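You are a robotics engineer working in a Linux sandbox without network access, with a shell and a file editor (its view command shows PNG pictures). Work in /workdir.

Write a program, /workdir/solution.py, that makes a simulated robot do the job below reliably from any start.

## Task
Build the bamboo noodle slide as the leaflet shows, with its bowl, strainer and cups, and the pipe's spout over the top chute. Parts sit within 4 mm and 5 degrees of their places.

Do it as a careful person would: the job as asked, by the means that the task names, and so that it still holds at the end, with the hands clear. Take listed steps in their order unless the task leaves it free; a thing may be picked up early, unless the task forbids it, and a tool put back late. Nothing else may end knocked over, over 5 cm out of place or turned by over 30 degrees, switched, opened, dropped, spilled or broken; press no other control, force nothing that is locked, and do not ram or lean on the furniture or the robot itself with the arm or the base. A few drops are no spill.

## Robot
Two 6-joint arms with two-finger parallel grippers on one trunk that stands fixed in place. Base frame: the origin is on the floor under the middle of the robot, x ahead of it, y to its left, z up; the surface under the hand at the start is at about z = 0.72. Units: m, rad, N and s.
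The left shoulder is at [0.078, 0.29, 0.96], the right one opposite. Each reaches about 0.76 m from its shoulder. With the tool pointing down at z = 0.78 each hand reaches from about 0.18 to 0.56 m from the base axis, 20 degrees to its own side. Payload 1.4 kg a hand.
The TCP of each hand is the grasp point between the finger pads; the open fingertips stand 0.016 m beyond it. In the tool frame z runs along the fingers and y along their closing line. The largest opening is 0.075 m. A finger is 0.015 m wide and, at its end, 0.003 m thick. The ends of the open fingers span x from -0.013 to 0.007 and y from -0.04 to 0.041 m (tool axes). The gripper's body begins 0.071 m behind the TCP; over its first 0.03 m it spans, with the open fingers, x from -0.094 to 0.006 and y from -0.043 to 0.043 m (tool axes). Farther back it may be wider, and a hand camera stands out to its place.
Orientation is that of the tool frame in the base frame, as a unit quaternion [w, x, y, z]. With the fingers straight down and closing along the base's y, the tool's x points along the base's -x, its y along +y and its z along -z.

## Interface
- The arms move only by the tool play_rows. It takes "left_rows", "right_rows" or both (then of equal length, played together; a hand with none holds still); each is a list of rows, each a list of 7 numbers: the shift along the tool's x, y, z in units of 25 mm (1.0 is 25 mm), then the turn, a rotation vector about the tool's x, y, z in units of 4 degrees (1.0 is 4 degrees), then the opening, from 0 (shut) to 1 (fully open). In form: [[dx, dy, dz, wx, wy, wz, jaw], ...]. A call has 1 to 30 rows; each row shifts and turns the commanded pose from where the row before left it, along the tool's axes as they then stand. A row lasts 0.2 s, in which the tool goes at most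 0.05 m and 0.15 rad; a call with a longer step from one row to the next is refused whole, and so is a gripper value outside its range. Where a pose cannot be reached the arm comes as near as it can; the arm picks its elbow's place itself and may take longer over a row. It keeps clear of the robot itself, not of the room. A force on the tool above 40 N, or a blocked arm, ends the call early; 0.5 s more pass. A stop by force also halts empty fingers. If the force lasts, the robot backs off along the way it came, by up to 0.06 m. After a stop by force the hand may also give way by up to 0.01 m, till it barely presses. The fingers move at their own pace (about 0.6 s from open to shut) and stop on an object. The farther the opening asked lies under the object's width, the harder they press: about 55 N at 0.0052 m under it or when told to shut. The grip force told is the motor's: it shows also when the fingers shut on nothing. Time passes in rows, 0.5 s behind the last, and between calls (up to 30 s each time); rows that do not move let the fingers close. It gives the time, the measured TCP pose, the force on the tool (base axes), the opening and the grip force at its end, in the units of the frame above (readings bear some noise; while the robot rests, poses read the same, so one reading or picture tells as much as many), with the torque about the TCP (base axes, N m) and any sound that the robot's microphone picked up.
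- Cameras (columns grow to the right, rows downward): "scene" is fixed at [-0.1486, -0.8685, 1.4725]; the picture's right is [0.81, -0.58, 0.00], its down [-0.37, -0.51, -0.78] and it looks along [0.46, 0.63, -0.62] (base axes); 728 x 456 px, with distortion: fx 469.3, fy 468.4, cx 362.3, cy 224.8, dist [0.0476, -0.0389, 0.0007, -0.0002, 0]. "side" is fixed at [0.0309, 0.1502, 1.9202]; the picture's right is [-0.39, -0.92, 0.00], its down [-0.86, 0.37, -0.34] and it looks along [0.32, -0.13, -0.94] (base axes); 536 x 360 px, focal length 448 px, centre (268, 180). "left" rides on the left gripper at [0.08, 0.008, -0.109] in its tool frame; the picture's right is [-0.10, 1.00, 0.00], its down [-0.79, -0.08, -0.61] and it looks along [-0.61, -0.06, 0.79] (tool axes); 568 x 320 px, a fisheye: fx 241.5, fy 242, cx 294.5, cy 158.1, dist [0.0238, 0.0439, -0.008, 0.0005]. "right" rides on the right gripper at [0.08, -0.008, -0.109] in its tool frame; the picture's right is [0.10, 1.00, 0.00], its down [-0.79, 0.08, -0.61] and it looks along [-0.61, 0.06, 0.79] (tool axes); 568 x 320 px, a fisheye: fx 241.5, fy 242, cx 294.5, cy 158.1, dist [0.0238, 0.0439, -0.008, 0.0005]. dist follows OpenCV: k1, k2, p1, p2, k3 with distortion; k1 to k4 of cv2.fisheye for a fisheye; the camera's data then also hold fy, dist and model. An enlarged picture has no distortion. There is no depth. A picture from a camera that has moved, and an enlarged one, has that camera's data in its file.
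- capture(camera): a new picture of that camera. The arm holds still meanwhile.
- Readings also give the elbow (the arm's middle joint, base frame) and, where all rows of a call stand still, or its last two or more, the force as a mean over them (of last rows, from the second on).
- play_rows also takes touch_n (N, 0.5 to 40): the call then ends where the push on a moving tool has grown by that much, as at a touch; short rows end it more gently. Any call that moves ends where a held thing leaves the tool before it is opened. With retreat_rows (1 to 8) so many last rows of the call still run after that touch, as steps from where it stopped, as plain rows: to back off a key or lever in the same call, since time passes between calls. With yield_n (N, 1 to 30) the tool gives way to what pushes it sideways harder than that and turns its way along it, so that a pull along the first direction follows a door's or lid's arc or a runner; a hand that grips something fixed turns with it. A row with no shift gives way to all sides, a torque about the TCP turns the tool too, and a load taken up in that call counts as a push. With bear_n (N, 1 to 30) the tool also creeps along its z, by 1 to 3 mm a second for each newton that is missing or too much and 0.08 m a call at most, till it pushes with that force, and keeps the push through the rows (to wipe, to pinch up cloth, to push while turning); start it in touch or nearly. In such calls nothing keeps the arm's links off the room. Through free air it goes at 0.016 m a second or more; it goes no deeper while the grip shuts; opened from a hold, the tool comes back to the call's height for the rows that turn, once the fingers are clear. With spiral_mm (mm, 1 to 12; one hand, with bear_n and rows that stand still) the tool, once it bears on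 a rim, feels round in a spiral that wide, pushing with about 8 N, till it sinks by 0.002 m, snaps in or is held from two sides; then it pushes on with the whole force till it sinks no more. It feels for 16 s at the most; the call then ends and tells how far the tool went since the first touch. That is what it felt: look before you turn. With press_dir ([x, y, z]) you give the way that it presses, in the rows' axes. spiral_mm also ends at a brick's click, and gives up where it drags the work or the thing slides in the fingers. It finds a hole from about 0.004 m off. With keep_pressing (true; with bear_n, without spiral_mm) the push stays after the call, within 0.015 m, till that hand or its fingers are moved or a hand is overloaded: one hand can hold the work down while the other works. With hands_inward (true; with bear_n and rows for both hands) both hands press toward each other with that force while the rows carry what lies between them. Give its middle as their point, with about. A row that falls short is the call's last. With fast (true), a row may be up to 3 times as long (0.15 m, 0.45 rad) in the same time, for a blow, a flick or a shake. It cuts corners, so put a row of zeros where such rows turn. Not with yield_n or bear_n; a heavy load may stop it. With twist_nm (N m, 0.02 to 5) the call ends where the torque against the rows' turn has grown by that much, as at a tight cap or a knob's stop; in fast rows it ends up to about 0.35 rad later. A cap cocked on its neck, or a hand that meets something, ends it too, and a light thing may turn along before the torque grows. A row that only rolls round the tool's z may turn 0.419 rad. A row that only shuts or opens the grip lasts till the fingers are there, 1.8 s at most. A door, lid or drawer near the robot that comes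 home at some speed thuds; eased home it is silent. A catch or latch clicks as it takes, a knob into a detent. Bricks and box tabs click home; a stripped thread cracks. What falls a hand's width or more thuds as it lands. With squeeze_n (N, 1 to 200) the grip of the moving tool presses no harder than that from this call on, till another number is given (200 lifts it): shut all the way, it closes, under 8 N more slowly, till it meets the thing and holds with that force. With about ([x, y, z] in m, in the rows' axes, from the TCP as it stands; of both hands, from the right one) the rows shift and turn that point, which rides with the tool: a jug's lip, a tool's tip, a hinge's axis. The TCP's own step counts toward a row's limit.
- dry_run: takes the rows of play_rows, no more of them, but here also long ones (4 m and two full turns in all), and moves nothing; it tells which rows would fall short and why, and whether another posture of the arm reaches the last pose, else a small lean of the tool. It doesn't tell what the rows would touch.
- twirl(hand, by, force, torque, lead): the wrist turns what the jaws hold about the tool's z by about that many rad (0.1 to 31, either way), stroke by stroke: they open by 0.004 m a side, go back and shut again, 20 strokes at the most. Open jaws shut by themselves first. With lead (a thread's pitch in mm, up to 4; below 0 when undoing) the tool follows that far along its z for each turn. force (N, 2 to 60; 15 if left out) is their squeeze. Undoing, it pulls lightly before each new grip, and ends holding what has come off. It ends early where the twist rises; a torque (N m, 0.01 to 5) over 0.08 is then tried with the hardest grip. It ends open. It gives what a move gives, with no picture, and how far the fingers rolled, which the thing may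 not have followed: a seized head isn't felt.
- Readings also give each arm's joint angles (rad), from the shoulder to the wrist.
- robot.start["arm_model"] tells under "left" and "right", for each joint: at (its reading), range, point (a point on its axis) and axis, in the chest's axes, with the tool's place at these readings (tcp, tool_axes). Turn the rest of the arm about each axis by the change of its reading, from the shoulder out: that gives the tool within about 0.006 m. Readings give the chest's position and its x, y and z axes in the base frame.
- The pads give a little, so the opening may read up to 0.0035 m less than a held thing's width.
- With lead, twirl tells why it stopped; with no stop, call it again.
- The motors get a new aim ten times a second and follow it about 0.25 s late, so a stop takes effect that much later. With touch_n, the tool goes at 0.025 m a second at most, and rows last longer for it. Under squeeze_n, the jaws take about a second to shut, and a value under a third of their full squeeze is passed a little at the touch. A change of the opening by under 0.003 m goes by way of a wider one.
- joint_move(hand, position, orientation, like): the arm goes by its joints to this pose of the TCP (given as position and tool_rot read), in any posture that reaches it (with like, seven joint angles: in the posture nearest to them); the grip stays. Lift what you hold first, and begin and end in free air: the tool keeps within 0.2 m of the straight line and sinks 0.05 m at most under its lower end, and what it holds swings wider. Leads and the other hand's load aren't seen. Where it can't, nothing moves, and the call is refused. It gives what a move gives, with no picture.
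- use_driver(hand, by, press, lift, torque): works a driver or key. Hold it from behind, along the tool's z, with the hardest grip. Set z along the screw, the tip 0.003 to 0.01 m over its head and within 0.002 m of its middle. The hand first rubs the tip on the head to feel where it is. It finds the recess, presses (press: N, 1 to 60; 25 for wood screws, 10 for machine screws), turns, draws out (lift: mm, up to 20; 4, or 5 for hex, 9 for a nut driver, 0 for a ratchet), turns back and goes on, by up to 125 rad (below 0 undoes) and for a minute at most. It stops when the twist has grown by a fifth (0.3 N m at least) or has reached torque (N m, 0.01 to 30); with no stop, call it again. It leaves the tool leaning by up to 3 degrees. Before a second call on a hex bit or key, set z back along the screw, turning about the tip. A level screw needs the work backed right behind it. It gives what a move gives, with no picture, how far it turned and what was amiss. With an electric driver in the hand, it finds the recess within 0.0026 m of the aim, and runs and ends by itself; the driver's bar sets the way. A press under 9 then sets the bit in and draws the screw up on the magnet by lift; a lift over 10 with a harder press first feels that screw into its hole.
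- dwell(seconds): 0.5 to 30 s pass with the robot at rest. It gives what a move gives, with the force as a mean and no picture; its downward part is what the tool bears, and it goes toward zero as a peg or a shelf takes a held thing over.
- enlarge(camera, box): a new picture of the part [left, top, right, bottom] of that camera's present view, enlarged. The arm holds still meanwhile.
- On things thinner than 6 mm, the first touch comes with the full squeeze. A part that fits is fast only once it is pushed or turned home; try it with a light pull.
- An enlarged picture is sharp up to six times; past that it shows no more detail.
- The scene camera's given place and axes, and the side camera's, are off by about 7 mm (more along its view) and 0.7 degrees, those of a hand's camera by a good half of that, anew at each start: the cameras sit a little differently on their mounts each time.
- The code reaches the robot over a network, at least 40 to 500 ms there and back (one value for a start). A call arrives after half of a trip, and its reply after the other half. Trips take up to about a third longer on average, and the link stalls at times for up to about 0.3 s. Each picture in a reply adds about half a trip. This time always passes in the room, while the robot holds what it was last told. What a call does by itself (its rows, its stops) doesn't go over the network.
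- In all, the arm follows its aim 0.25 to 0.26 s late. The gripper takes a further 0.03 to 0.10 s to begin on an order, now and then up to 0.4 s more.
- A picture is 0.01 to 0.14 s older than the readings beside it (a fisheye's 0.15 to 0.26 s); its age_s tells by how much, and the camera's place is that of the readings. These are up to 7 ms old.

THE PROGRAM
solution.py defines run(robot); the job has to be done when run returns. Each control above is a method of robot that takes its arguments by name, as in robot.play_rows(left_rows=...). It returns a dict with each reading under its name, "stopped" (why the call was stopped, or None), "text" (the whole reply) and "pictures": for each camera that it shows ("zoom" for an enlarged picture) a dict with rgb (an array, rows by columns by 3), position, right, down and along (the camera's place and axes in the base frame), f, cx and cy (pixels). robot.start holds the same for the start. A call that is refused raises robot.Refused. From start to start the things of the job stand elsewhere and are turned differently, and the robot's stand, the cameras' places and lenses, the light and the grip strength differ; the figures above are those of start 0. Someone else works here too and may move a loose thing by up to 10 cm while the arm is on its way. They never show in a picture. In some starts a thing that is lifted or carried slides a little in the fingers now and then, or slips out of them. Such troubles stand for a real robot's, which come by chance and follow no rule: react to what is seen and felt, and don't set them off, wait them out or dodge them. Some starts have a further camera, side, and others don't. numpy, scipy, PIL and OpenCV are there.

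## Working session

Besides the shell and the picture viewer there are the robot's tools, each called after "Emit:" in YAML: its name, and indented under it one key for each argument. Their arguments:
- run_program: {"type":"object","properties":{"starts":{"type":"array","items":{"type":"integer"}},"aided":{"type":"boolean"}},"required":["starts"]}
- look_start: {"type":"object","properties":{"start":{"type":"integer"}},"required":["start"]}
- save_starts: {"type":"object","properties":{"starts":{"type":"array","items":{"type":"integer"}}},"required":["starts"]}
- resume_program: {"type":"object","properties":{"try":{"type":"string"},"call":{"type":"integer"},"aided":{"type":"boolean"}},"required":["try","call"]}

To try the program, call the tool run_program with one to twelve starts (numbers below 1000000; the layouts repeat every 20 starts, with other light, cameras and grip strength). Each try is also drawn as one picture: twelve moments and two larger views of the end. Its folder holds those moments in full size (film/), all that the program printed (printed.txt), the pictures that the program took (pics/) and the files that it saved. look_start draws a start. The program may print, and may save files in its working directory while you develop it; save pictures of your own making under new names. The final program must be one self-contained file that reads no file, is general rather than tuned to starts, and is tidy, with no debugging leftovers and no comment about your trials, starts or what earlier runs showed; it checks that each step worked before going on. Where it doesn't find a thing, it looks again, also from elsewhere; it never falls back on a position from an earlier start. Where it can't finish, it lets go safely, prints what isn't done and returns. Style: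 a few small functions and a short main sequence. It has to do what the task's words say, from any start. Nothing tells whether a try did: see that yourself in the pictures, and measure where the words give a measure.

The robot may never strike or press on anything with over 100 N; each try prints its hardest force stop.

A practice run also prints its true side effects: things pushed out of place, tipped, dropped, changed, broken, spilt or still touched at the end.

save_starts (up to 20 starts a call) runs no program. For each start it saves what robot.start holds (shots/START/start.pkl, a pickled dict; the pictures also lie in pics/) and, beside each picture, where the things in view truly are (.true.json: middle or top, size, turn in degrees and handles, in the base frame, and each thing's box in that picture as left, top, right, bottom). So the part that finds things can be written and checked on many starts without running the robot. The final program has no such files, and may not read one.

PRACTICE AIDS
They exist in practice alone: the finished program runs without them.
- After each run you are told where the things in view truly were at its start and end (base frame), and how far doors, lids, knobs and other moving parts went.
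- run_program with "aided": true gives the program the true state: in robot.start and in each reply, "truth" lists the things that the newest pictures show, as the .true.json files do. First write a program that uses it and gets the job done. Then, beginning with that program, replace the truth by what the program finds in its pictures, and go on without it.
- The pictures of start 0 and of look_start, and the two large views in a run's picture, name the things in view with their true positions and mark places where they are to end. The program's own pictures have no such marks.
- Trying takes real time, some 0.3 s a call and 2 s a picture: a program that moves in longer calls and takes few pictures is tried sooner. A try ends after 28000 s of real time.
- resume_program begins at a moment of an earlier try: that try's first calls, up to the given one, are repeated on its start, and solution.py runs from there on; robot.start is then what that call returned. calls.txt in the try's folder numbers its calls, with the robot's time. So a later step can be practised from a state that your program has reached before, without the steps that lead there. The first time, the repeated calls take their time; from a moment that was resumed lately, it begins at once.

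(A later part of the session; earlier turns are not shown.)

Emit:
run_program:
  starts: [200,201,202,203,207,208,209,211,213,214,216,217]
  aided: true

```text
start 200: the program ran to its end; ended at 897 s after 533 calls; force stops 0; side effects: none; picture: runs/018_start200/film.png
truly, at the start (base frame, m): noodle slide base middle [0.433, -0.099, 0.737], turned -89.0 degrees; short red banded post middle [0.394, -0.509, 0.748], turned -167.0 degrees; short red banded post middle [0.261, -0.162, 0.748], turned -88.0 degrees; bamboo chute middle [0.314, 0.164, 0.748], turned -179.0 degrees; medium yellow banded post middle [0.407, -0.365, 0.787], turned -97.0 degrees; medium yellow banded post middle [0.4, -0.422, 0.787], turned -97.0 degrees; bamboo chute middle [0.438, 0.236, 0.748], turned -2.0 degrees; tall blue banded post middle [0.465, -0.372, 0.812], turned -97.0 degrees; tall blue banded post middle [0.458, -0.429, 0.812], turned -97.0 degrees; bamboo chute middle [0.483, 0.391, 0.748], turned 135.0 degrees; bamboo water pipe middle [0.584, -0.444, 0.838], turned -71.0 degrees; blue drip bowl middle [0.34, -0.605, 0.741], turned -102.0 degrees; woven strainer middle [0.241, -0.384, 0.737], turned -82.0 degrees; white dipping cup middle [0.229, 0.015, 0.745], turned 31.0 degrees; white dipping cup middle [0.241, -0.232, 0.745], turned -3.0 degrees; cane holder middle [0.432, -0.397, 0.734], turned -97.0 degrees
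truly, at the end (base frame, m): noodle slide base middle [0.433, -0.099, 0.737], turned -89.0 degrees; short red banded post middle [0.38, -0.153, 0.766], turned -16.0 degrees; short red banded post middle [0.377, -0.023, 0.766], turned 179.0 degrees; bamboo chute middle [0.455, -0.123, 0.86], turned 122.0 degrees; medium yellow banded post middle [0.431, -0.085, 0.791], turned -55.0 degrees; medium yellow banded post middle [0.5, -0.195, 0.791], turned -65.0 degrees; bamboo chute middle [0.379, -0.109, 0.81], turned -89.0 degrees; tall blue banded post middle [0.509, -0.117, 0.816], turned 24.0 degrees; tall blue banded post middle [0.506, 0.013, 0.816], turned -121.0 degrees; bamboo chute middle [0.508, -0.073, 0.91], turned -89.0 degrees; bamboo water pipe middle [0.505, 0.057, 0.856], turned -89.0 degrees; blue drip bowl middle [0.385, -0.242, 0.759], turned -167.0 degrees; woven strainer middle [0.385, -0.241, 0.771], turned -144.0 degrees; white dipping cup middle [0.357, 0.065, 0.763], turned 63.0 degrees; white dipping cup middle [0.426, 0.068, 0.763], turned -60.0 degrees; cane holder middle [0.432, -0.397, 0.734], turned -97.0 degrees
The slide is built.

start 201: the program ran to its end; ended at 945 s after 549 calls; force stops 0; side effects: none; picture: runs/018_start201/film.png
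truly, at the start (base frame, m): noodle slide base middle [0.505, -0.087, 0.737], turned -93.0 degrees; short red banded post middle [0.513, -0.462, 0.748], turned -29.0 degrees; short red banded post middle [0.641, -0.422, 0.762], turned -160.0 degrees; bamboo chute middle [0.515, 0.169, 0.748], turned -178.0 degrees; medium yellow banded post middle [0.511, -0.341, 0.787], turned -91.0 degrees; medium yellow banded post middle [0.51, -0.399, 0.787], turned -91.0 degrees; bamboo chute middle [0.431, 0.249, 0.748], turned 0.0 degrees; tall blue banded post middle [0.568, -0.342, 0.812], turned -91.0 degrees; tall blue banded post middle [0.568, -0.4, 0.812], turned -91.0 degrees; bamboo chute middle [0.58, 0.367, 0.748], turned -15.0 degrees; bamboo water pipe middle [0.649, -0.343, 0.852], turned -1.0 degrees; blue drip bowl middle [0.369, -0.618, 0.741], turned 35.0 degrees; woven strainer middle [0.34, -0.377, 0.737], turned -90.0 degrees; white dipping cup middle [0.314, -0.236, 0.745], turned 55.0 degrees; white dipping cup middle [0.326, 0.003, 0.745], turned -123.0 degrees; cane holder middle [0.539, -0.37, 0.734], turned -91.0 degrees
truly, at the end (base frame, m): noodle slide base middle [0.505, -0.087, 0.737], turned -93.0 degrees; short red banded post middle [0.454, -0.007, 0.766], turned 18.0 degrees; short red banded post middle [0.447, -0.137, 0.766], turned 118.0 degrees; bamboo chute middle [0.524, -0.113, 0.86], turned 118.0 degrees; medium yellow banded post middle [0.564, -0.187, 0.791], turned -108.0 degrees; medium yellow banded post middle [0.503, -0.073, 0.791], turned -107.0 degrees; bamboo chute middle [0.581, -0.066, 0.91], turned -93.0 degrees; tall blue banded post middle [0.585, 0.019, 0.816], turned -102.0 degrees; tall blue banded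 post middle [0.579, -0.111, 0.816], turned -99.0 degrees; bamboo chute middle [0.449, -0.093, 0.81], turned -93.0 degrees; bamboo water pipe middle [0.587, 0.063, 0.856], turned -94.0 degrees; blue drip bowl middle [0.445, -0.226, 0.759], turned 46.0 degrees; woven strainer middle [0.447, -0.226, 0.771], turned -163.0 degrees; white dipping cup middle [0.509, 0.079, 0.763], turned 129.0 degrees; white dipping cup middle [0.44, 0.082, 0.763], turned -96.0 degrees
The slide is built.

start 202: the program ran to its end; ended at 941 s after 592 calls; force stops 0; side effects: none; picture: runs/018_start202/film.png
truly, at the start (base frame, m): noodle slide base middle [0.489, -0.141, 0.737], turned -88.0 degrees; short red banded post middle [0.395, -0.56, 0.748], turned -147.0 degrees; short red banded post middle [0.281, -0.257, 0.748], turned -55.0 degrees; bamboo chute middle [0.456, 0.113, 0.748], turned 178.0 degrees; medium yellow banded post middle [0.529, -0.433, 0.787], turned -95.0 degrees; medium yellow banded post middle [0.524, -0.491, 0.787], turned -95.0 degrees; bamboo chute middle [0.45, 0.185, 0.748], turned -1.0 degrees; tall blue banded post middle [0.587, -0.438, 0.812], turned -95.0 degrees; tall blue banded post middle [0.582, -0.496, 0.812], turned -95.0 degrees; bamboo chute middle [0.537, 0.311, 0.748], turned 178.0 degrees; bamboo water pipe middle [0.696, -0.482, 0.838], turned 49.0 degrees; blue drip bowl middle [0.346, -0.685, 0.741], turned -150.0 degrees; woven strainer middle [0.301, -0.472, 0.737], turned 163.0 degrees; white dipping cup middle [0.306, -0.016, 0.745], turned 53.0 degrees; white dipping cup middle [0.287, -0.159, 0.745], turned 155.0 degrees; cane holder middle [0.555, -0.464, 0.734], turned -95.0 degrees
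truly, at the end (base frame, m): noodle slide base middle [0.489, -0.141, 0.737], turned -88.0 degrees; short red banded post middle [0.431, -0.066, 0.766], turned -73.0 degrees; short red banded post middle [0.436, -0.196, 0.766], turned 22.0 degrees; bamboo chute middle [0.434, -0.15, 0.81], turned -88.0 degrees; medium yellow banded post middle [0.485, -0.126, 0.791], turned -158.0 degrees; medium yellow banded post middle [0.557, -0.235, 0.791], turned -72.0 degrees; bamboo chute middle [0.564, -0.113, 0.91], turned -88.0 degrees; tall blue banded post middle [0.56, -0.028, 0.816], turned -54.0 degrees; tall blue banded post middle [0.565, -0.158, 0.816], turned -26.0 degrees; bamboo chute middle [0.51, -0.164, 0.86], turned 123.0 degrees; bamboo water pipe middle [0.557, 0.017, 0.856], turned -89.0 degrees; blue drip bowl middle [0.441, -0.284, 0.759], turned -62.0 degrees; woven strainer middle [0.442, -0.283, 0.771], turned -117.0 degrees; white dipping cup middle [0.409, 0.023, 0.763], turned -5.0 degrees; white dipping cup middle [0.479, 0.025, 0.763], turned -176.0 degrees
Setback: the red does not go into its seat
The slide is built.

start 203: the program ran to its end; ended at 1123 s after 571 calls; force stops 0; side effects: none; picture: runs/018_start203/film.png
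truly, at the start (base frame, m): noodle slide base middle [0.586, -0.105, 0.737], turned -88.0 degrees; short red banded post middle [0.416, -0.27, 0.748], turned -84.0 degrees; short red banded post middle [0.48, -0.514, 0.748], turned 84.0 degrees; bamboo chute middle [0.574, 0.153, 0.748], turned 6.0 degrees; medium yellow banded post middle [0.589, -0.35, 0.787], turned -91.0 degrees; medium yellow banded post middle [0.588, -0.408, 0.787], turned -91.0 degrees; bamboo chute middle [0.595, 0.231, 0.748], turned -1.0 degrees; tall blue banded post middle [0.647, -0.352, 0.812], turned -91.0 degrees; tall blue banded post middle [0.646, -0.41, 0.812], turned -91.0 degrees; bamboo chute middle [0.569, 0.397, 0.748], turned 25.0 degrees; bamboo water pipe middle [0.625, -0.489, 0.838], turned -28.0 degrees; blue drip bowl middle [0.387, -0.539, 0.741], turned 2.0 degrees; woven strainer middle [0.382, -0.395, 0.737], turned -35.0 degrees; white dipping cup middle [0.38, 0.057, 0.745], turned -63.0 degrees; white dipping cup middle [0.372, -0.088, 0.745], turned 175.0 degrees; cane holder middle [0.617, -0.38, 0.734], turned -91.0 degrees
truly, at the end (base frame, m): noodle slide base middle [0.586, -0.105, 0.737], turned -88.0 degrees; short red banded post middle [0.532, -0.16, 0.766], turned -139.0 degrees; short red banded post middle [0.529, -0.03, 0.766], turned 157.0 degrees; bamboo chute middle [0.607, -0.129, 0.86], turned 123.0 degrees; medium yellow banded post middle [0.583, -0.091, 0.791], turned -58.0 degrees; medium yellow banded post middle [0.653, -0.2, 0.791], turned -23.0 degrees; bamboo chute middle [0.531, -0.114, 0.81], turned -89.0 degrees; tall blue banded post middle [0.661, -0.123, 0.816], turned -65.0 degrees; tall blue banded post middle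 [0.657, 0.007, 0.816], turned -81.0 degrees; bamboo chute middle [0.659, -0.078, 0.91], turned -88.0 degrees; bamboo water pipe middle [0.657, 0.052, 0.856], turned -88.0 degrees; blue drip bowl middle [0.537, -0.249, 0.759], turned 71.0 degrees; woven strainer middle [0.537, -0.249, 0.771], turned -79.0 degrees; white dipping cup middle [0.507, 0.058, 0.763], turned 38.0 degrees; white dipping cup middle [0.578, 0.06, 0.763], turned -127.0 degrees
Setback: the cup is not where it was
Setback: the left arm was stopped: stopped in row 11 (left hand): the held thing left the tool; the commanded pose is now the measured one
The slide is built.

start 207: the program ran to its end; ended at 1028 s after 534 calls; force stops 0; side effects: none; picture: runs/018_start207/film.png
truly, at the start (base frame, m): noodle slide base middle [0.566, -0.107, 0.737], turned -89.0 degrees; short red banded post middle [0.361, -0.238, 0.748], turned 108.0 degrees; short red banded post middle [0.296, -0.159, 0.748], turned 88.0 degrees; bamboo chute middle [0.505, 0.158, 0.748], turned 178.0 degrees; medium yellow banded post middle [0.511, -0.358, 0.787], turned -90.0 degrees; medium yellow banded post middle [0.511, -0.416, 0.787], turned -90.0 degrees; bamboo chute middle [0.549, 0.235, 0.748], turned -5.0 degrees; tall blue banded post middle [0.569, -0.358, 0.812], turned -90.0 degrees; tall blue banded post middle [0.569, -0.416, 0.812], turned -90.0 degrees; bamboo chute middle [0.452, 0.391, 0.748], turned 37.0 degrees; bamboo water pipe middle [0.55, -0.48, 0.838], turned -71.0 degrees; blue drip bowl middle [0.435, -0.541, 0.741], turned 10.0 degrees; woven strainer middle [0.346, -0.383, 0.737], turned 129.0 degrees; white dipping cup middle [0.323, 0.184, 0.745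], turned -66.0 degrees; white dipping cup middle [0.331, -0.016, 0.745], turned -85.0 degrees; cane holder middle [0.54, -0.387, 0.734], turned -90.0 degrees
truly, at the end (base frame, m): noodle slide base middle [0.566, -0.107, 0.737], turned -89.0 degrees; short red banded post middle [0.511, -0.161, 0.766], turned -127.0 degrees; short red banded post middle [0.511, -0.031, 0.766], turned 163.0 degrees; bamboo chute middle [0.587, -0.132, 0.86], turned 122.0 degrees; medium yellow banded post middle [0.632, -0.204, 0.791], turned -102.0 degrees; medium yellow banded post middle [0.563, -0.093, 0.791], turned -61.0 degrees; bamboo chute middle [0.511, -0.116, 0.81], turned -90.0 degrees; tall blue banded post middle [0.64, 0.004, 0.816], turned -86.0 degrees; tall blue banded post middle [0.642, -0.126, 0.816], turned 30.0 degrees; bamboo chute middle [0.641, -0.082, 0.91], turned -89.0 degrees; bamboo water pipe middle [0.639, 0.048, 0.856], turned -90.0 degrees; blue drip bowl middle [0.516, -0.25, 0.759], turned -10.0 degrees; woven strainer middle [0.516, -0.25, 0.771], turned -30.0 degrees; white dipping cup middle [0.561, 0.059, 0.763], turned -102.0 degrees; white dipping cup middle [0.49, 0.058, 0.763], turned -4.0 degrees
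The slide is built.

start 208: the program ran to its end; ended at 1054 s after 585 calls; force stops 0; side effects: none; picture: runs/018_start208/film.png
truly, at the start (base frame, m): noodle slide base middle [0.54, -0.114, 0.737], turned -89.0 degrees; short red banded post middle [0.36, -0.231, 0.748], turned 130.0 degrees; short red banded post middle [0.67, -0.434, 0.762], turned 160.0 degrees; bamboo chute middle [0.463, 0.157, 0.748], turned -179.0 degrees; medium yellow banded post middle [0.567, -0.376, 0.787], turned -94.0 degrees; medium yellow banded post middle [0.563, -0.434, 0.787], turned -94.0 degrees; bamboo chute middle [0.596, 0.23, 0.748], turned -3.0 degrees; tall blue banded post middle [0.625, -0.381, 0.812], turned -94.0 degrees; tall blue banded post middle [0.621, -0.439, 0.812], turned -94.0 degrees; bamboo chute middle [0.534, 0.378, 0.748], turned 149.0 degrees; bamboo water pipe middle [0.572, -0.543, 0.838], turned -56.0 degrees; blue drip bowl middle [0.348, -0.527, 0.741], turned -26.0 degrees; woven strainer middle [0.317, -0.321, 0.737], turned -98.0 degrees; white dipping cup middle [0.377, 0.067, 0.745], turned -50.0 degrees; white dipping cup middle [0.342, -0.059, 0.745], turned -170.0 degrees; cane holder middle [0.594, -0.407, 0.734], turned -94.0 degrees
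truly, at the end (base frame, m): noodle slide base middle [0.54, -0.114, 0.737], turned -89.0 degrees; short red banded post middle [0.484, -0.038, 0.766], turned -3.0 degrees; short red banded post middle [0.486, -0.168, 0.766], turned 176.0 degrees; bamboo chute middle [0.614, -0.088, 0.91], turned -89.0 degrees; medium yellow banded post middle [0.606, -0.21, 0.791], turned -28.0 degrees; medium yellow banded post middle [0.537, -0.1, 0.791], turned -17.0 degrees; bamboo chute middle [0.486, -0.123, 0.81], turned -89.0 degrees; tall blue banded post middle [0.614, -0.003, 0.816], turned -15.0 degrees; tall blue banded post middle [0.615, -0.133, 0.816], turned -80.0 degrees; bamboo chute middle [0.561, -0.138, 0.86], turned 122.0 degrees; bamboo water pipe middle [0.613, 0.042, 0.856], turned -90.0 degrees; blue drip bowl middle [0.489, -0.257, 0.759], turned -28.0 degrees; woven strainer middle [0.491, -0.258, 0.771], turned -141.0 degrees; white dipping cup middle [0.534, 0.052, 0.763], turned -105.0 degrees; white dipping cup middle [0.465, 0.052, 0.763], turned -153.0 degrees
Setback: the right arm was stopped: stopped in row 9 (right hand): the held thing left the tool; the commanded pose is now the measured one
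Setback: the chute is not where it was
The slide is built.

start 209: the program ran to its end; ended at 1260 s after 598 calls; force stops 0; side effects: none; picture: runs/018_start209/film.png
truly, at the start (base frame, m): noodle slide base middle [0.547, 0.034, 0.737], turned -93.0 degrees; short red banded post middle [0.546, -0.411, 0.748], turned 138.0 degrees; short red banded post middle [0.47, -0.457, 0.748], turned 133.0 degrees; bamboo chute middle [0.447, 0.316, 0.748], turned 12.0 degrees; medium yellow banded post middle [0.52, -0.254, 0.787], turned -96.0 degrees; medium yellow banded post middle [0.514, -0.311, 0.787], turned -96.0 degrees; bamboo chute middle [0.647, 0.513, 0.748], turned 10.0 degrees; tall blue banded post middle [0.578, -0.26, 0.812], turned -96.0 degrees; tall blue banded post middle [0.572, -0.318, 0.812], turned -96.0 degrees; bamboo chute middle [0.473, 0.419, 0.748], turned -175.0 degrees; bamboo water pipe middle [0.655, -0.274, 0.838], turned -167.0 degrees; blue drip bowl middle [0.356, -0.441, 0.741], turned -49.0 degrees; woven strainer middle [0.305, -0.251, 0.737], turned -97.0 degrees; white dipping cup middle [0.308, 0.089, 0.745], turned 9.0 degrees; white dipping cup middle [0.351, -0.121, 0.745], turned -44.0 degrees; cane holder middle [0.546, -0.286, 0.734], turned -96.0 degrees
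truly, at the end (base frame, m): noodle slide base middle [0.547, 0.034, 0.737], turned -93.0 degrees; short red banded post middle [0.497, 0.114, 0.766], turned 151.0 degrees; short red banded post middle [0.49, -0.016, 0.766], turned -150.0 degrees; bamboo chute middle [0.624, 0.054, 0.91], turned -94.0 degrees; medium yellow banded post middle [0.606, -0.067, 0.791], turned -41.0 degrees; medium yellow banded post middle [0.546, 0.048, 0.791], turned -103.0 degrees; bamboo chute middle [0.492, 0.028, 0.81], turned -93.0 degrees; tall blue banded post middle [0.621, 0.009, 0.816], turned -11.0 degrees; tall blue banded post middle [0.629, 0.139, 0.816], turned -47.0 degrees; bamboo chute middle [0.566, 0.008, 0.86], turned 117.0 degrees; bamboo water pipe middle [0.631, 0.184, 0.856], turned -95.0 degrees; blue drip bowl middle [0.487, -0.104, 0.759], turned -79.0 degrees; woven strainer middle [0.488, -0.106, 0.771], turned -159.0 degrees; white dipping cup middle [0.485, 0.204, 0.763], turned -7.0 degrees; white dipping cup middle [0.555, 0.2, 0.763], turned -14.0 degrees
Setback: the cup is not where it was
Setback: the cup is not where it was
Setback: the cup is not where it was
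The slide is built.

start 211: the program ran to its end; ended at 1005 s after 592 calls; force stops 0; side effects: none; picture: runs/018_start211/film.png
truly, at the start (base frame, m): noodle slide base middle [0.537, -0.104, 0.737], turned -93.0 degrees; short red banded post middle [0.709, -0.378, 0.748], turned 144.0 degrees; short red banded post middle [0.304, -0.21, 0.748], turned 49.0 degrees; bamboo chute middle [0.516, 0.157, 0.748], turned 172.0 degrees; medium yellow banded post middle [0.514, -0.394, 0.787], turned -84.0 degrees; medium yellow banded post middle [0.521, -0.452, 0.787], turned -84.0 degrees; bamboo chute middle [0.489, 0.262, 0.748], turned -2.0 degrees; tall blue banded post middle [0.572, -0.388, 0.812], turned -84.0 degrees; tall blue banded post middle [0.578, -0.446, 0.812], turned -84.0 degrees; bamboo chute middle [0.577, 0.414, 0.748], turned 23.0 degrees; bamboo water pipe middle [0.505, -0.527, 0.838], turned 159.0 degrees; blue drip bowl middle [0.315, -0.479, 0.741], turned 36.0 degrees; woven strainer middle [0.322, -0.3, 0.737], turned 91.0 degrees; white dipping cup middle [0.332, 0.094, 0.745], turned 121.0 degrees; white dipping cup middle [0.328, -0.098, 0.745], turned -36.0 degrees; cane holder middle [0.546, -0.42, 0.734], turned -84.0 degrees
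truly, at the end (base frame, m): noodle slide base middle [0.537, -0.104, 0.737], turned -93.0 degrees; short red banded post middle [0.48, -0.154, 0.766], turned 132.0 degrees; short red banded post middle [0.486, -0.024, 0.766], turned -87.0 degrees; bamboo chute middle [0.557, -0.129, 0.86], turned 118.0 degrees; medium yellow banded post middle [0.597, -0.204, 0.791], turned -67.0 degrees; medium yellow banded post middle [0.535, -0.089, 0.791], turned -69.0 degrees; bamboo chute middle [0.613, -0.082, 0.91], turned -92.0 degrees; tall blue banded post middle [0.617, 0.003, 0.816], turned -33.0 degrees; tall blue banded post middle [0.611, -0.127, 0.816], turned -13.0 degrees; bamboo chute middle [0.482, -0.109, 0.81], turned -92.0 degrees; bamboo water pipe middle [0.619, 0.047, 0.856], turned -94.0 degrees; blue drip bowl middle [0.479, -0.243, 0.759], turned 3.0 degrees; woven strainer middle [0.478, -0.243, 0.771], turned -23.0 degrees; white dipping cup middle [0.541, 0.063, 0.763], turned -144.0 degrees; white dipping cup middle [0.471, 0.065, 0.763], turned -6.0 degrees
Setback: the strainer does not go into its seat
The slide is built.

start 213: the program ran to its end; ended at 843 s after 510 calls; force stops 0; side effects: none; picture: runs/018_start213/film.png
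truly, at the start (base frame, m): noodle slide base middle [0.515, -0.142, 0.737], turned -89.0 degrees; short red banded post middle [0.253, -0.155, 0.748], turned 172.0 degrees; short red banded post middle [0.305, -0.513, 0.748], turned 179.0 degrees; bamboo chute middle [0.426, 0.111, 0.748], turned 177.0 degrees; medium yellow banded post middle [0.521, -0.432, 0.787], turned -87.0 degrees; medium yellow banded post middle [0.523, -0.49, 0.787], turned -87.0 degrees; bamboo chute middle [0.469, 0.19, 0.748], turned 4.0 degrees; tall blue banded post middle [0.579, -0.429, 0.812], turned -87.0 degrees; tall blue banded post middle [0.581, -0.487, 0.812], turned -87.0 degrees; bamboo chute middle [0.44, 0.307, 0.748], turned -167.0 degrees; bamboo water pipe middle [0.469, -0.547, 0.838], turned 176.0 degrees; blue drip bowl middle [0.309, -0.653, 0.741], turned -115.0 degrees; woven strainer middle [0.344, -0.42, 0.737], turned -101.0 degrees; white dipping cup middle [0.342, -0.013, 0.745], turned 36.0 degrees; white dipping cup middle [0.345, -0.273, 0.745], turned 40.0 degrees; cane holder middle [0.551, -0.46, 0.734], turned -87.0 degrees
truly, at the end (base frame, m): noodle slide base middle [0.515, -0.142, 0.737], turned -89.0 degrees; short red banded post middle [0.461, -0.196, 0.766], turned 94.0 degrees; short red banded post middle [0.459, -0.066, 0.766], turned 88.0 degrees; bamboo chute middle [0.46, -0.152, 0.81], turned -89.0 degrees; medium yellow banded post middle [0.581, -0.239, 0.791], turned -131.0 degrees; medium yellow banded post middle [0.513, -0.128, 0.791], turned -55.0 degrees; bamboo chute middle [0.59, -0.117, 0.91], turned -89.0 degrees; tall blue banded post middle [0.591, -0.161, 0.816], turned -62.0 degrees; tall blue banded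 post middle [0.589, -0.031, 0.816], turned -14.0 degrees; bamboo chute middle [0.537, -0.167, 0.86], turned 122.0 degrees; bamboo water pipe middle [0.587, 0.014, 0.856], turned -90.0 degrees; blue drip bowl middle [0.466, -0.285, 0.759], turned -112.0 degrees; woven strainer middle [0.466, -0.285, 0.771], turned 167.0 degrees; white dipping cup middle [0.44, 0.023, 0.763], turned -50.0 degrees; white dipping cup middle [0.51, 0.023, 0.763], turned 123.0 degrees
The slide is built.

start 214: the program ran to its end; ended at 1531 s after 809 calls; force stops 0; side effects: none; picture: runs/018_start214/film.png
truly, at the start (base frame, m): noodle slide base middle [0.527, -0.09, 0.737], turned -90.0 degrees; short red banded post middle [0.45, -0.329, 0.732], turned 4.0 degrees; short red banded post middle [0.479, -0.547, 0.748], turned -86.0 degrees; bamboo chute middle [0.494, 0.151, 0.748], turned -180.0 degrees; medium yellow banded post middle [0.504, -0.379, 0.787], turned -89.0 degrees; medium yellow banded post middle [0.505, -0.437, 0.787], turned -89.0 degrees; bamboo chute middle [0.51, 0.239, 0.748], turned 2.0 degrees; tall blue banded post middle [0.562, -0.378, 0.812], turned -89.0 degrees; tall blue banded post middle [0.563, -0.436, 0.812], turned -89.0 degrees; bamboo chute middle [0.576, 0.393, 0.748], turned 132.0 degrees; bamboo water pipe middle [0.687, -0.395, 0.838], turned -79.0 degrees; blue drip bowl middle [0.398, -0.585, 0.741], turned 91.0 degrees; woven strainer middle [0.335, -0.369, 0.737], turned -85.0 degrees; white dipping cup middle [0.34, -0.095, 0.745], turned -73.0 degrees; white dipping cup middle [0.357, -0.179, 0.745], turned 12.0 degrees; cane holder middle [0.533, -0.408, 0.734], turned -89.0 degrees
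truly, at the end (base frame, m): noodle slide base middle [0.527, -0.09, 0.737], turned -90.0 degrees; short red banded post middle [0.47, -0.143, 0.766], turned -36.0 degrees; short red banded post middle [0.472, -0.013, 0.766], turned -2.0 degrees; bamboo chute middle [0.602, -0.066, 0.91], turned -90.0 degrees; medium yellow banded post middle [0.525, -0.076, 0.791], turned -143.0 degrees; medium yellow banded post middle [0.59, -0.188, 0.791], turned -90.0 degrees; bamboo chute middle [0.493, -0.039, 0.802], turned -96.0 degrees; tall blue banded post middle [0.602, -0.111, 0.816], turned -4.0 degrees; tall blue banded post middle [0.602, 0.019, 0.816], turned -121.0 degrees; bamboo chute middle [0.548, -0.115, 0.861], turned 121.0 degrees; bamboo water pipe middle [0.602, 0.064, 0.856], turned -90.0 degrees; blue drip bowl middle [0.473, -0.231, 0.759], turned 139.0 degrees; woven strainer middle [0.475, -0.233, 0.771], turned -111.0 degrees; white dipping cup middle [0.454, 0.075, 0.763], turned -63.0 degrees; white dipping cup middle [0.524, 0.075, 0.763], turned 29.0 degrees
Setback: the chute does not go into its seat
Setback: the chute on the red posts is out of place
Setback: the chute does not sit right
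Setback: the chute is not where it was
Setback: the chute is not where it was
Setback: no hand can bring the chute on the red posts
Setback: the chute is not where it was
Setback: no hand can bring the chute on the red posts
Not in place: the chute on the red posts

start 216: the program ran to its end; ended at 1007 s after 543 calls; force stops 0; side effects: none; picture: runs/018_start216/film.png
truly, at the start (base frame, m): noodle slide base middle [0.54, 0.04, 0.737], turned -91.0 degrees; short red banded post middle [0.301, -0.35, 0.748], turned -140.0 degrees; short red banded post middle [0.397, -0.337, 0.748], turned -25.0 degrees; bamboo chute middle [0.411, 0.296, 0.748], turned -173.0 degrees; medium yellow banded post middle [0.518, -0.212, 0.787], turned -90.0 degrees; medium yellow banded post middle [0.518, -0.27, 0.787], turned -90.0 degrees; bamboo chute middle [0.524, 0.394, 0.748], turned -1.0 degrees; tall blue banded post middle [0.576, -0.211, 0.812], turned -90.0 degrees; tall blue banded post middle [0.576, -0.269, 0.812], turned -90.0 degrees; bamboo chute middle [0.488, 0.512, 0.748], turned -20.0 degrees; bamboo water pipe middle [0.669, -0.284, 0.838], turned 89.0 degrees; blue drip bowl middle [0.567, -0.381, 0.741], turned 77.0 degrees; woven strainer middle [0.343, -0.167, 0.737], turned -81.0 degrees; white dipping cup middle [0.344, 0.052, 0.745], turned -94.0 degrees; white dipping cup middle [0.362, -0.05, 0.745], turned -38.0 degrees; cane holder middle [0.547, -0.241, 0.734], turned -90.0 degrees
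truly, at the end (base frame, m): noodle slide base middle [0.54, 0.04, 0.737], turned -91.0 degrees; short red banded post middle [0.486, 0.118, 0.766], turned 89.0 degrees; short red banded post middle [0.484, -0.013, 0.766], turned -151.0 degrees; bamboo chute middle [0.56, 0.015, 0.86], turned 120.0 degrees; medium yellow banded post middle [0.537, 0.054, 0.791], turned -33.0 degrees; medium yellow banded post middle [0.602, -0.059, 0.791], turned -103.0 degrees; bamboo chute middle [0.484, 0.032, 0.81], turned -91.0 degrees; tall blue banded post middle [0.617, 0.148, 0.816], turned -105.0 degrees; tall blue banded post middle [0.614, 0.019, 0.816], turned -11.0 degrees; bamboo chute middle [0.615, 0.063, 0.91], turned -91.0 degrees; bamboo water pipe middle [0.617, 0.192, 0.856], turned -92.0 degrees; blue drip bowl middle [0.485, -0.101, 0.759], turned 77.0 degrees; woven strainer middle [0.484, -0.101, 0.771], turned 173.0 degrees; white dipping cup middle [0.469, 0.207, 0.763], turned 167.0 degrees; white dipping cup middle [0.539, 0.207, 0.763], turned 41.0 degrees
Setback: the right arm does not reach there
The slide is built.

start 217: the program ran to its end; ended at 979 s after 537 calls; force stops 0; side effects: none; picture: runs/018_start217/film.png
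truly, at the start (base frame, m): noodle slide base middle [0.498, 0.003, 0.737], turned -96.0 degrees; short red banded post middle [0.632, -0.294, 0.748], turned 51.0 degrees; short red banded post middle [0.248, -0.107, 0.748], turned 71.0 degrees; bamboo chute middle [0.445, 0.258, 0.748], turned -180.0 degrees; medium yellow banded post middle [0.453, -0.261, 0.787], turned -89.0 degrees; medium yellow banded post middle [0.454, -0.319, 0.787], turned -89.0 degrees; bamboo chute middle [0.464, 0.335, 0.748], turned 1.0 degrees; tall blue banded post middle [0.511, -0.26, 0.812], turned -89.0 degrees; tall blue banded post middle [0.512, -0.318, 0.812], turned -89.0 degrees; bamboo chute middle [0.477, 0.454, 0.748], turned 157.0 degrees; bamboo water pipe middle [0.397, -0.408, 0.838], turned -117.0 degrees; blue drip bowl middle [0.283, -0.401, 0.741], turned -64.0 degrees; woven strainer middle [0.29, -0.242, 0.737], turned -95.0 degrees; white dipping cup middle [0.27, 0.212, 0.745], turned -74.0 degrees; white dipping cup middle [0.232, 0.054, 0.745], turned 137.0 degrees; cane holder middle [0.482, -0.289, 0.734], turned -89.0 degrees
truly, at the end (base frame, m): noodle slide base middle [0.498, 0.003, 0.737], turned -96.0 degrees; short red banded post middle [0.438, -0.044, 0.766], turned -37.0 degrees; short red banded post middle [0.452, 0.086, 0.766], turned -99.0 degrees; bamboo chute middle [0.575, 0.019, 0.91], turned -96.0 degrees; medium yellow banded post middle [0.552, -0.1, 0.791], turned 71.0 degrees; medium yellow banded post middle [0.497, 0.018, 0.791], turned -45.0 degrees; bamboo chute middle [0.443, 0.001, 0.81], turned -96.0 degrees; tall blue banded post middle [0.585, 0.104, 0.816], turned -107.0 degrees; tall blue banded post middle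 [0.57, -0.025, 0.816], turned -124.0 degrees; bamboo chute middle [0.516, -0.024, 0.86], turned 115.0 degrees; bamboo water pipe middle [0.589, 0.148, 0.856], turned -97.0 degrees; blue drip bowl middle [0.431, -0.132, 0.759], turned -60.0 degrees; woven strainer middle [0.43, -0.131, 0.771], turned -45.0 degrees; white dipping cup middle [0.443, 0.177, 0.763], turned -151.0 degrees; white dipping cup middle [0.513, 0.167, 0.763], turned -72.0 degrees; cane holder middle [0.482, -0.289, 0.734], turned -89.0 degrees
Setback: the cup is not where it was
Setback: the cup is not where it was
The slide is built.
```

```bash
cd /workdir; grep -v " see " runs/018_start214/notes.txt | awk '$1>=190' | cut -c1-150 | grep -vE "sighted|stock|closer" | head -150
```

```text
192 407s set red [-0.4 0.6 1.1 | -0.0 -0.1 0.0] [-0.8 -1.1  5.4]
195 411s released red [-0.6 1.0 0.2 | 0.2 -0.1 0.0]
199 411s move red right 3.77 red [-10.0 -0.0 43.3 | -0.0 120.7 0.0] True
205 451s at grasp [1.8 -0.4 -0.3 | -0.1 0.2 0.2]
206 452s gap 0.0225
209 455s in hand red 2 5 0.81 0.81 0.73 0.54 0.19 0.807
209 455s slid [-0.7 -0.6 0.4 | 0.2 0.4 0.6]
214 465s in hand red 2 5 0.71 0.7 0.62 0.18 0.19 0.709
214 465s slid [0.7 -0.2 -1.3 | -0.2 0.1 -0.1]
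216 469s ran up red [0.4 2.0 28.1 | 0.6 0.1 0.0] [0. 0.]
218 472s ran up red [-0.3 -0.3 23.9 | 0.4 0.0 0.0] [-0.166 -0.811]
219 475s lowered red [-1.4 1.4 14.4 | 0.7 0.2 0.0] [-4.9 -2.2  5.8]
220 482s stirred red [-0.8 0.4 12.0 | -0.2 0.2 0.0] [-1.1  1.6  0.4]
221 484s pressed red [0.2 0.4 0.2 | -0.2 -0.1 -0.0] [-3.7 -1.1  4.8]
222 484s seen down red [0.2 0.6 -0.3 | -0.0 -0.2 0.0]
225 488s released red [0.6 0.8 -0.3 | 0.8 0.0 0.0]
229 488s move chute left 1.92 chute [-43.7 0.1 48.3 | 3.6 153.1 10.9] True
238 522s at grasp [2.1 -0.3 0.1 | 0.0 0.1 -0.1]
239 524s gap 0.0444
243 527s in hand chute 3 35 0.31 0.31 0.28 0.11 0.1 0.313
243 527s slid [-0.7 -0.5 1.2 | -0.2 -0.1 0.5]
248 538s in hand chute 3 8 0.43 0.44 0.39 0.28 0.17 0.442
248 538s slid [1.2 0.0 -0.8 | 0.1 -0.2 -0.1]
250 543s ran up chute [-0.4 -1.9 19.3 | -0.4 0.0 -0.1] [0. 0.]
252 546s ran up chute [-1.6 -1.4 17.5 | -0.3 0.3 0.0] [0.171 0.75 ]
253 549s lowered chute [1.0 1.7 3.4 | -0.0 0.0 0.0] [ 0.2 -0.5  1.6]
254 550s pressed chute [0.3 0.8 -1.0 | 0.2 -0.2 0.0] [ 6.1 -5.6 -1.6]
255 550s seen down chute [-1.8 -1.1 -2.7 | -0.2 0.7 0.1]
258 554s released chute [-1.6 -0.8 -3.6 | 0.0 0.4 -0.2]
262 554s move yellow right 1.57 yellow [-3.5 0.0 90.1 | 0.0 145.5 0.0] True
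269 574s at grasp [-0.1 -1.1 -0.3 | -0.0 -0.2 -0.1]
270 575s gap 0.0225
274 578s in hand yellow 3 5 0.73 0.73 0.59 0.19 0.17 0.731
274 578s slid [-0.8 -1.0 -1.0 | -0.2 -0.1 0.6]
279 586s in hand yellow 3 5 0.69 0.69 0.42 0.34 0.29 0.691
279 586s slid [0.1 -0.1 0.2 | 0.1 0.1 -0.2]
281 590s ran up yellow [0.3 -1.8 24.0 | -0.2 -0.3 -0.0] [0. 0.]
282 593s lowered yellow [-0.3 0.6 13.5 | 0.0 -0.2 0.0] [-1.   0.1  3.4]
283 599s stirred yellow [-0.6 1.2 12.5 | 0.2 -0.1 -0.0] [-7.7 -1.7  0.6]
284 602s pressed yellow [-0.4 1.0 0.3 | 0.2 -0.1 -0.0] [0.6 0.3 4.3]
285 602s seen down yellow [-0.3 0.1 -0.7 | -0.0 -0.1 -0.0]
288 606s released yellow [-0.0 0.1 -0.3 | 0.0 0.0 -0.0]
292 606s move yellow right 1.64 yellow [-3.5 -1.0 88.9 | -18.2 134.4 7.5] True
298 618s at grasp [0.9 0.3 -0.4 | 0.1 0.2 -0.2]
299 620s gap 0.0225
303 622s in hand yellow 3 5 0.65 0.65 0.58 0.34 0.25 0.652
303 622s slid [-0.5 -0.7 -0.2 | -0.2 0.2 -0.4]
308 631s in hand yellow 3 5 0.67 0.67 0.58 0.21 0.26 0.668
308 631s slid [0.4 0.1 -0.5 | -0.2 -0.5 -0.1]
310 635s ran up yellow [1.1 -0.3 26.2 | 0.1 -0.2 0.0] [0. 0.]
311 638s lowered yellow [-0.8 0.3 8.8 | 0.0 0.1 -0.0] [0.5 1.2 1.8]
312 640s pressed yellow [-0.5 0.5 0.4 | 0.3 0.3 -0.0] [-1.4  0.4  3.3]
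313 640s seen down yellow [-0.3 0.7 -0.3 | 0.8 0.0 -0.0]
316 645s released yellow [0.1 -1.0 0.2 | -0.3 -0.2 -0.0]
320 645s move chute left 2.78 wall [-4.7 20.3 42.9 | 141.7 -11.6 -62.7] True
327 678s at grasp [1.8 -0.4 -1.5 | -0.2 0.1 -0.1]
328 679s gap 0.0057
332 682s in hand chute 3 5 0.77 0.78 0.54 0.39 0.3 0.778
332 682s slid [-2.4 9.2 2.3 | 2.8 -0.4 -2.7]
337 690s in hand chute 3 5 0.74 0.73 0.65 0.55 0.32 0.742
337 690s slid [-1.6 0.0 -0.5 | 0.4 0.5 -1.0]
339 694s ran up chute [1.6 1.9 20.5 | 0.5 -0.2 0.1] [0. 0.]
341 698s ran up chute [1.5 0.9 14.7 | 0.3 -0.5 -0.0] [-0.648 -0.743]
342 700s lowered chute [-0.9 0.4 2.4 | 0.3 -0.4 -0.0] [-0.5  0.2  2.7]
343 702s pressed chute [-4.9 -1.3 3.8 | -0.3 1.2 0.0] [ 3.7 -3.2  1.3]
346 702s seen down chute [-3.5 -1.3 2.2 | -0.4 1.0 -0.0]
351 706s in hand chute 3 5 0.79 0.67 0.71 0.63 0.31 0.787
351 706s slid [-0.3 0.2 -0.3 | 0.2 -0.0 -0.3]
353 710s ran up chute [0.3 2.5 19.4 | 0.5 -0.1 0.0] [0. 0.]
355 714s ran up chute [1.7 -0.5 18.3 | 0.4 -0.4 -0.1] [-0.125 -0.999]
356 717s lowered chute [-0.0 -1.8 3.3 | 0.2 -0.4 0.1] [ 0.  -0.9  1.8]
357 719s pressed chute [-4.6 -2.6 4.8 | -0.2 1.3 0.1] [ 3.4 -4.6  1.7]
360 719s seen down chute [-3.1 -2.8 3.2 | -0.3 0.9 0.1]
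365 723s in hand chute 3 5 0.78 0.61 0.72 0.63 0.52 0.784
365 723s slid [-0.0 0.2 -0.1 | 0.0 -0.1 -0.2]
367 727s ran up chute [1.2 2.9 17.3 | 0.4 -0.4 -0.2] [0. 0.]
369 731s ran up chute [0.7 0.6 19.0 | 0.2 -0.2 0.2] [-0.5 -1.2]
370 734s lowered chute [-0.7 -0.0 3.5 | -0.1 -0.0 -0.1] [-0.7 -0.7  2.2]
371 735s pressed chute [-3.3 -0.6 3.8 | -0.3 0.8 -0.1] [ 0.5 -0.1  3. ]
374 735s seen down chute [-1.9 -0.8 2.0 | -1.0 0.6 -0.3]
379 740s in hand chute 3 5 0.79 0.67 0.71 0.62 0.51 0.792
379 740s slid [0.2 0.1 -0.4 | 0.2 0.0 -0.2]
381 744s ran up chute [1.3 0.8 19.6 | 0.2 -0.3 -0.1] [0. 0.]
382 747s lowered chute [-1.5 0.6 3.2 | 0.1 -0.1 -0.2] [ 1.5 -1.1  2.2]
383 749s pressed chute [-4.7 -0.0 4.6 | -0.1 1.0 -0.2] [ 4.3 -3.7  1.3]
386 749s seen down chute [-3.1 -0.3 2.4 | -0.4 0.9 -0.1]
387 752s SETBACK the chute does not go into its seat
393 761s in hand chute 3 5 0.83 0.82 0.75 0.71 0.4 0.831
393 761s slid [0.6 -0.3 0.5 | -0.9 -0.2 0.9]
396 768s set chute [-1.8 -3.0 2.9 | -0.9 0.6 0.2] [-3.3 -0.3  3.8]
399 772s released chute [-0.4 -1.1 -0.4 | 0.3 -0.2 -0.3]
403 772s move chute left 3.23 chute [22.3 -0.1 42.8 | 158.7 -2.8 -73.7] True
409 798s at grasp [0.9 0.8 -0.1 | -0.3 0.1 0.1]
410 800s gap 0.0447
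414 802s in hand chute 3 5 0.79 0.78 0.74 0.53 0.34 0.785
414 802s slid [-1.8 0.9 -0.2 | -0.4 -0.1 0.3]
419 810s in hand chute 3 5 0.66 0.65 0.62 0.48 0.43 0.66
419 810s slid [0.1 0.0 -0.1 | 0.2 0.1 -0.1]
423 814s ran up chute [2.2 0.3 18.6 | 0.1 -0.4 0.1] [0. 0.]
425 819s ran up chute [1.6 1.6 18.4 | 0.5 -0.7 0.1] [-0.863 -0.112]
426 822s lowered chute [-0.7 0.0 2.6 | 0.1 -0.2 0.1] [ 0.3 -0.6  1.9]
427 823s pressed chute [-1.6 -0.1 0.8 | -0.1 0.2 0.0] [ 3.2 -2.6  1.4]
430 823s seen down chute [-0.6 -0.4 -0.4 | -0.2 0.0 0.1]
433 828s released chute [0.5 0.4 -1.4 | 0.2 -0.2 -0.1]
437 828s move blue right 2.5 blue [-7.9 -3.7 143.7 | -27.3 124.1 13.8] True
444 854s at grasp [-0.2 0.9 0.9 | -0.0 0.0 -0.1]
445 855s gap 0.0225
449 858s in hand blue 3 5 0.68 0.67 0.54 0.24 0.29 0.676
449 858s slid [0.5 0.2 -0.3 | -0.2 0.3 -0.3]
455 868s in hand blue 3 5 0.71 0.71 0.58 0.26 0.3 0.714
455 868s slid [0.6 0.3 -1.0 | -0.5 -0.3 -0.5]
459 872s ran up blue [1.8 2.0 22.7 | 0.0 -0.2 -0.0] [0. 0.]
463 876s ran up blue [0.7 -1.5 20.4 | -0.3 -0.2 -0.0] [-0.724 -0.795]
464 878s lowered blue [-1.5 0.6 13.8 | 0.2 -0.0 -0.0] [7.7 7.  0.5]
465 885s stirred blue [0.8 0.4 7.9 | -0.3 -0.2 0.0] [-8.6 -7.4 -2.3]
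466 887s pressed blue [-0.4 1.9 2.3 | 0.1 0.1 0.0] [8.5 7.7 0.5]
469 887s seen down blue [-0.1 0.6 -0.6 | -0.0 -0.0 0.0]
472 891s released blue [-0.6 0.9 -0.2 | -0.4 -0.0 0.0]
476 891s move blue right 1.97 blue [-1.1 2.3 137.2 | 73.9 116.2 -31.6] True
484 907s at grasp [-0.4 -1.0 0.5 | -0.1 0.1 0.1]
485 908s gap 0.0225
489 911s in hand blue 3 5 0.74 0.73 0.45 0.33 0.29 0.741
489 911s slid [0.4 -0.3 -1.5 | 0.4 -0.2 0.5]
495 920s in hand blue 3 5 0.64 0.65 0.25 0.25 0.23 0.651
495 920s slid [0.0 -0.0 0.1 | 0.2 -0.1 0.2]
497 924s ran up blue [-0.4 -0.2 27.1 | -0.1 0.2 -0.0] [0. 0.]
498 927s lowered blue [-0.4 0.4 8.5 | -0.1 0.1 0.0] [ 0.9 -0.2  1.8]
499 929s pressed blue [-0.6 1.0 -0.5 | -0.0 0.1 0.0] [ 0.8 -0.1  4.2]
500 929s seen down blue [-1.1 1.3 -1.2 | -0.0 0.4 0.0]
503 933s released blue [-0.9 -0.3 -1.0 | -0.7 -0.1 0.0]
507 933s move chute left 5.46 wall [1.2 -18.6 39.4 | -144.5 7.3 -10.3] True
514 953s at grasp [1.1 -0.3 1.3 | -0.1 0.3 -0.2]
515 954s gap 0.0072
519 957s in hand chute 3 5 0.8 0.8 0.76 0.39 0.38 0.805
519 957s slid [0.5 -6.9 1.3 | -6.3 0.1 -2.8]
525 968s in hand chute 3 5 0.76 0.78 0.69 0.31 0.27 0.781
525 968s slid [0.8 0.2 -0.9 | -0.1 0.0 0.0]
527 972s ran up chute [0.2 -0.7 19.6 | -0.1 0.2 0.1] [0. 0.]
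528 975s lowered chute [0.3 0.2 4.2 | 0.1 0.1 0.2] [ 0.6 -0.3  1.2]
529 976s pressed chute [2.4 2.1 0.5 | 0.7 -0.5 0.1] [ 1.3 -1.3  2.3]
530 976s seen down chute [1.4 1.7 -0.0 | 0.8 -0.4 0.2]
533 980s released chute [0.5 0.5 -0.5 | -0.0 0.4 0.4]
537 980s move pipe right 5.89 pipe [-2.1 -11.5 148.6 | -67.8 81.6 57.2] True
551 1004s at grasp [-2.4 4.7 -0.1 | -0.5 -0.2 -0.2]
552 1005s gap 0.0228
556 1008s in hand pipe 3 5 0.75 0.75 0.69 0.53 0.35 0.749
556 1008s slid [-0.8 4.7 -0.3 | -0.1 0.1 -0.6]
564 1019s in hand pipe 3 5 0.68 0.69 0.31 0.32 0.3 0.692
564 1019s slid [0.1 0.1 -0.4 | 0.1 -0.1 0.0]
570 1023s ran up pipe [1.3 1.5 24.8 | -0.1 0.1 -0.1] [0. 0.]
```

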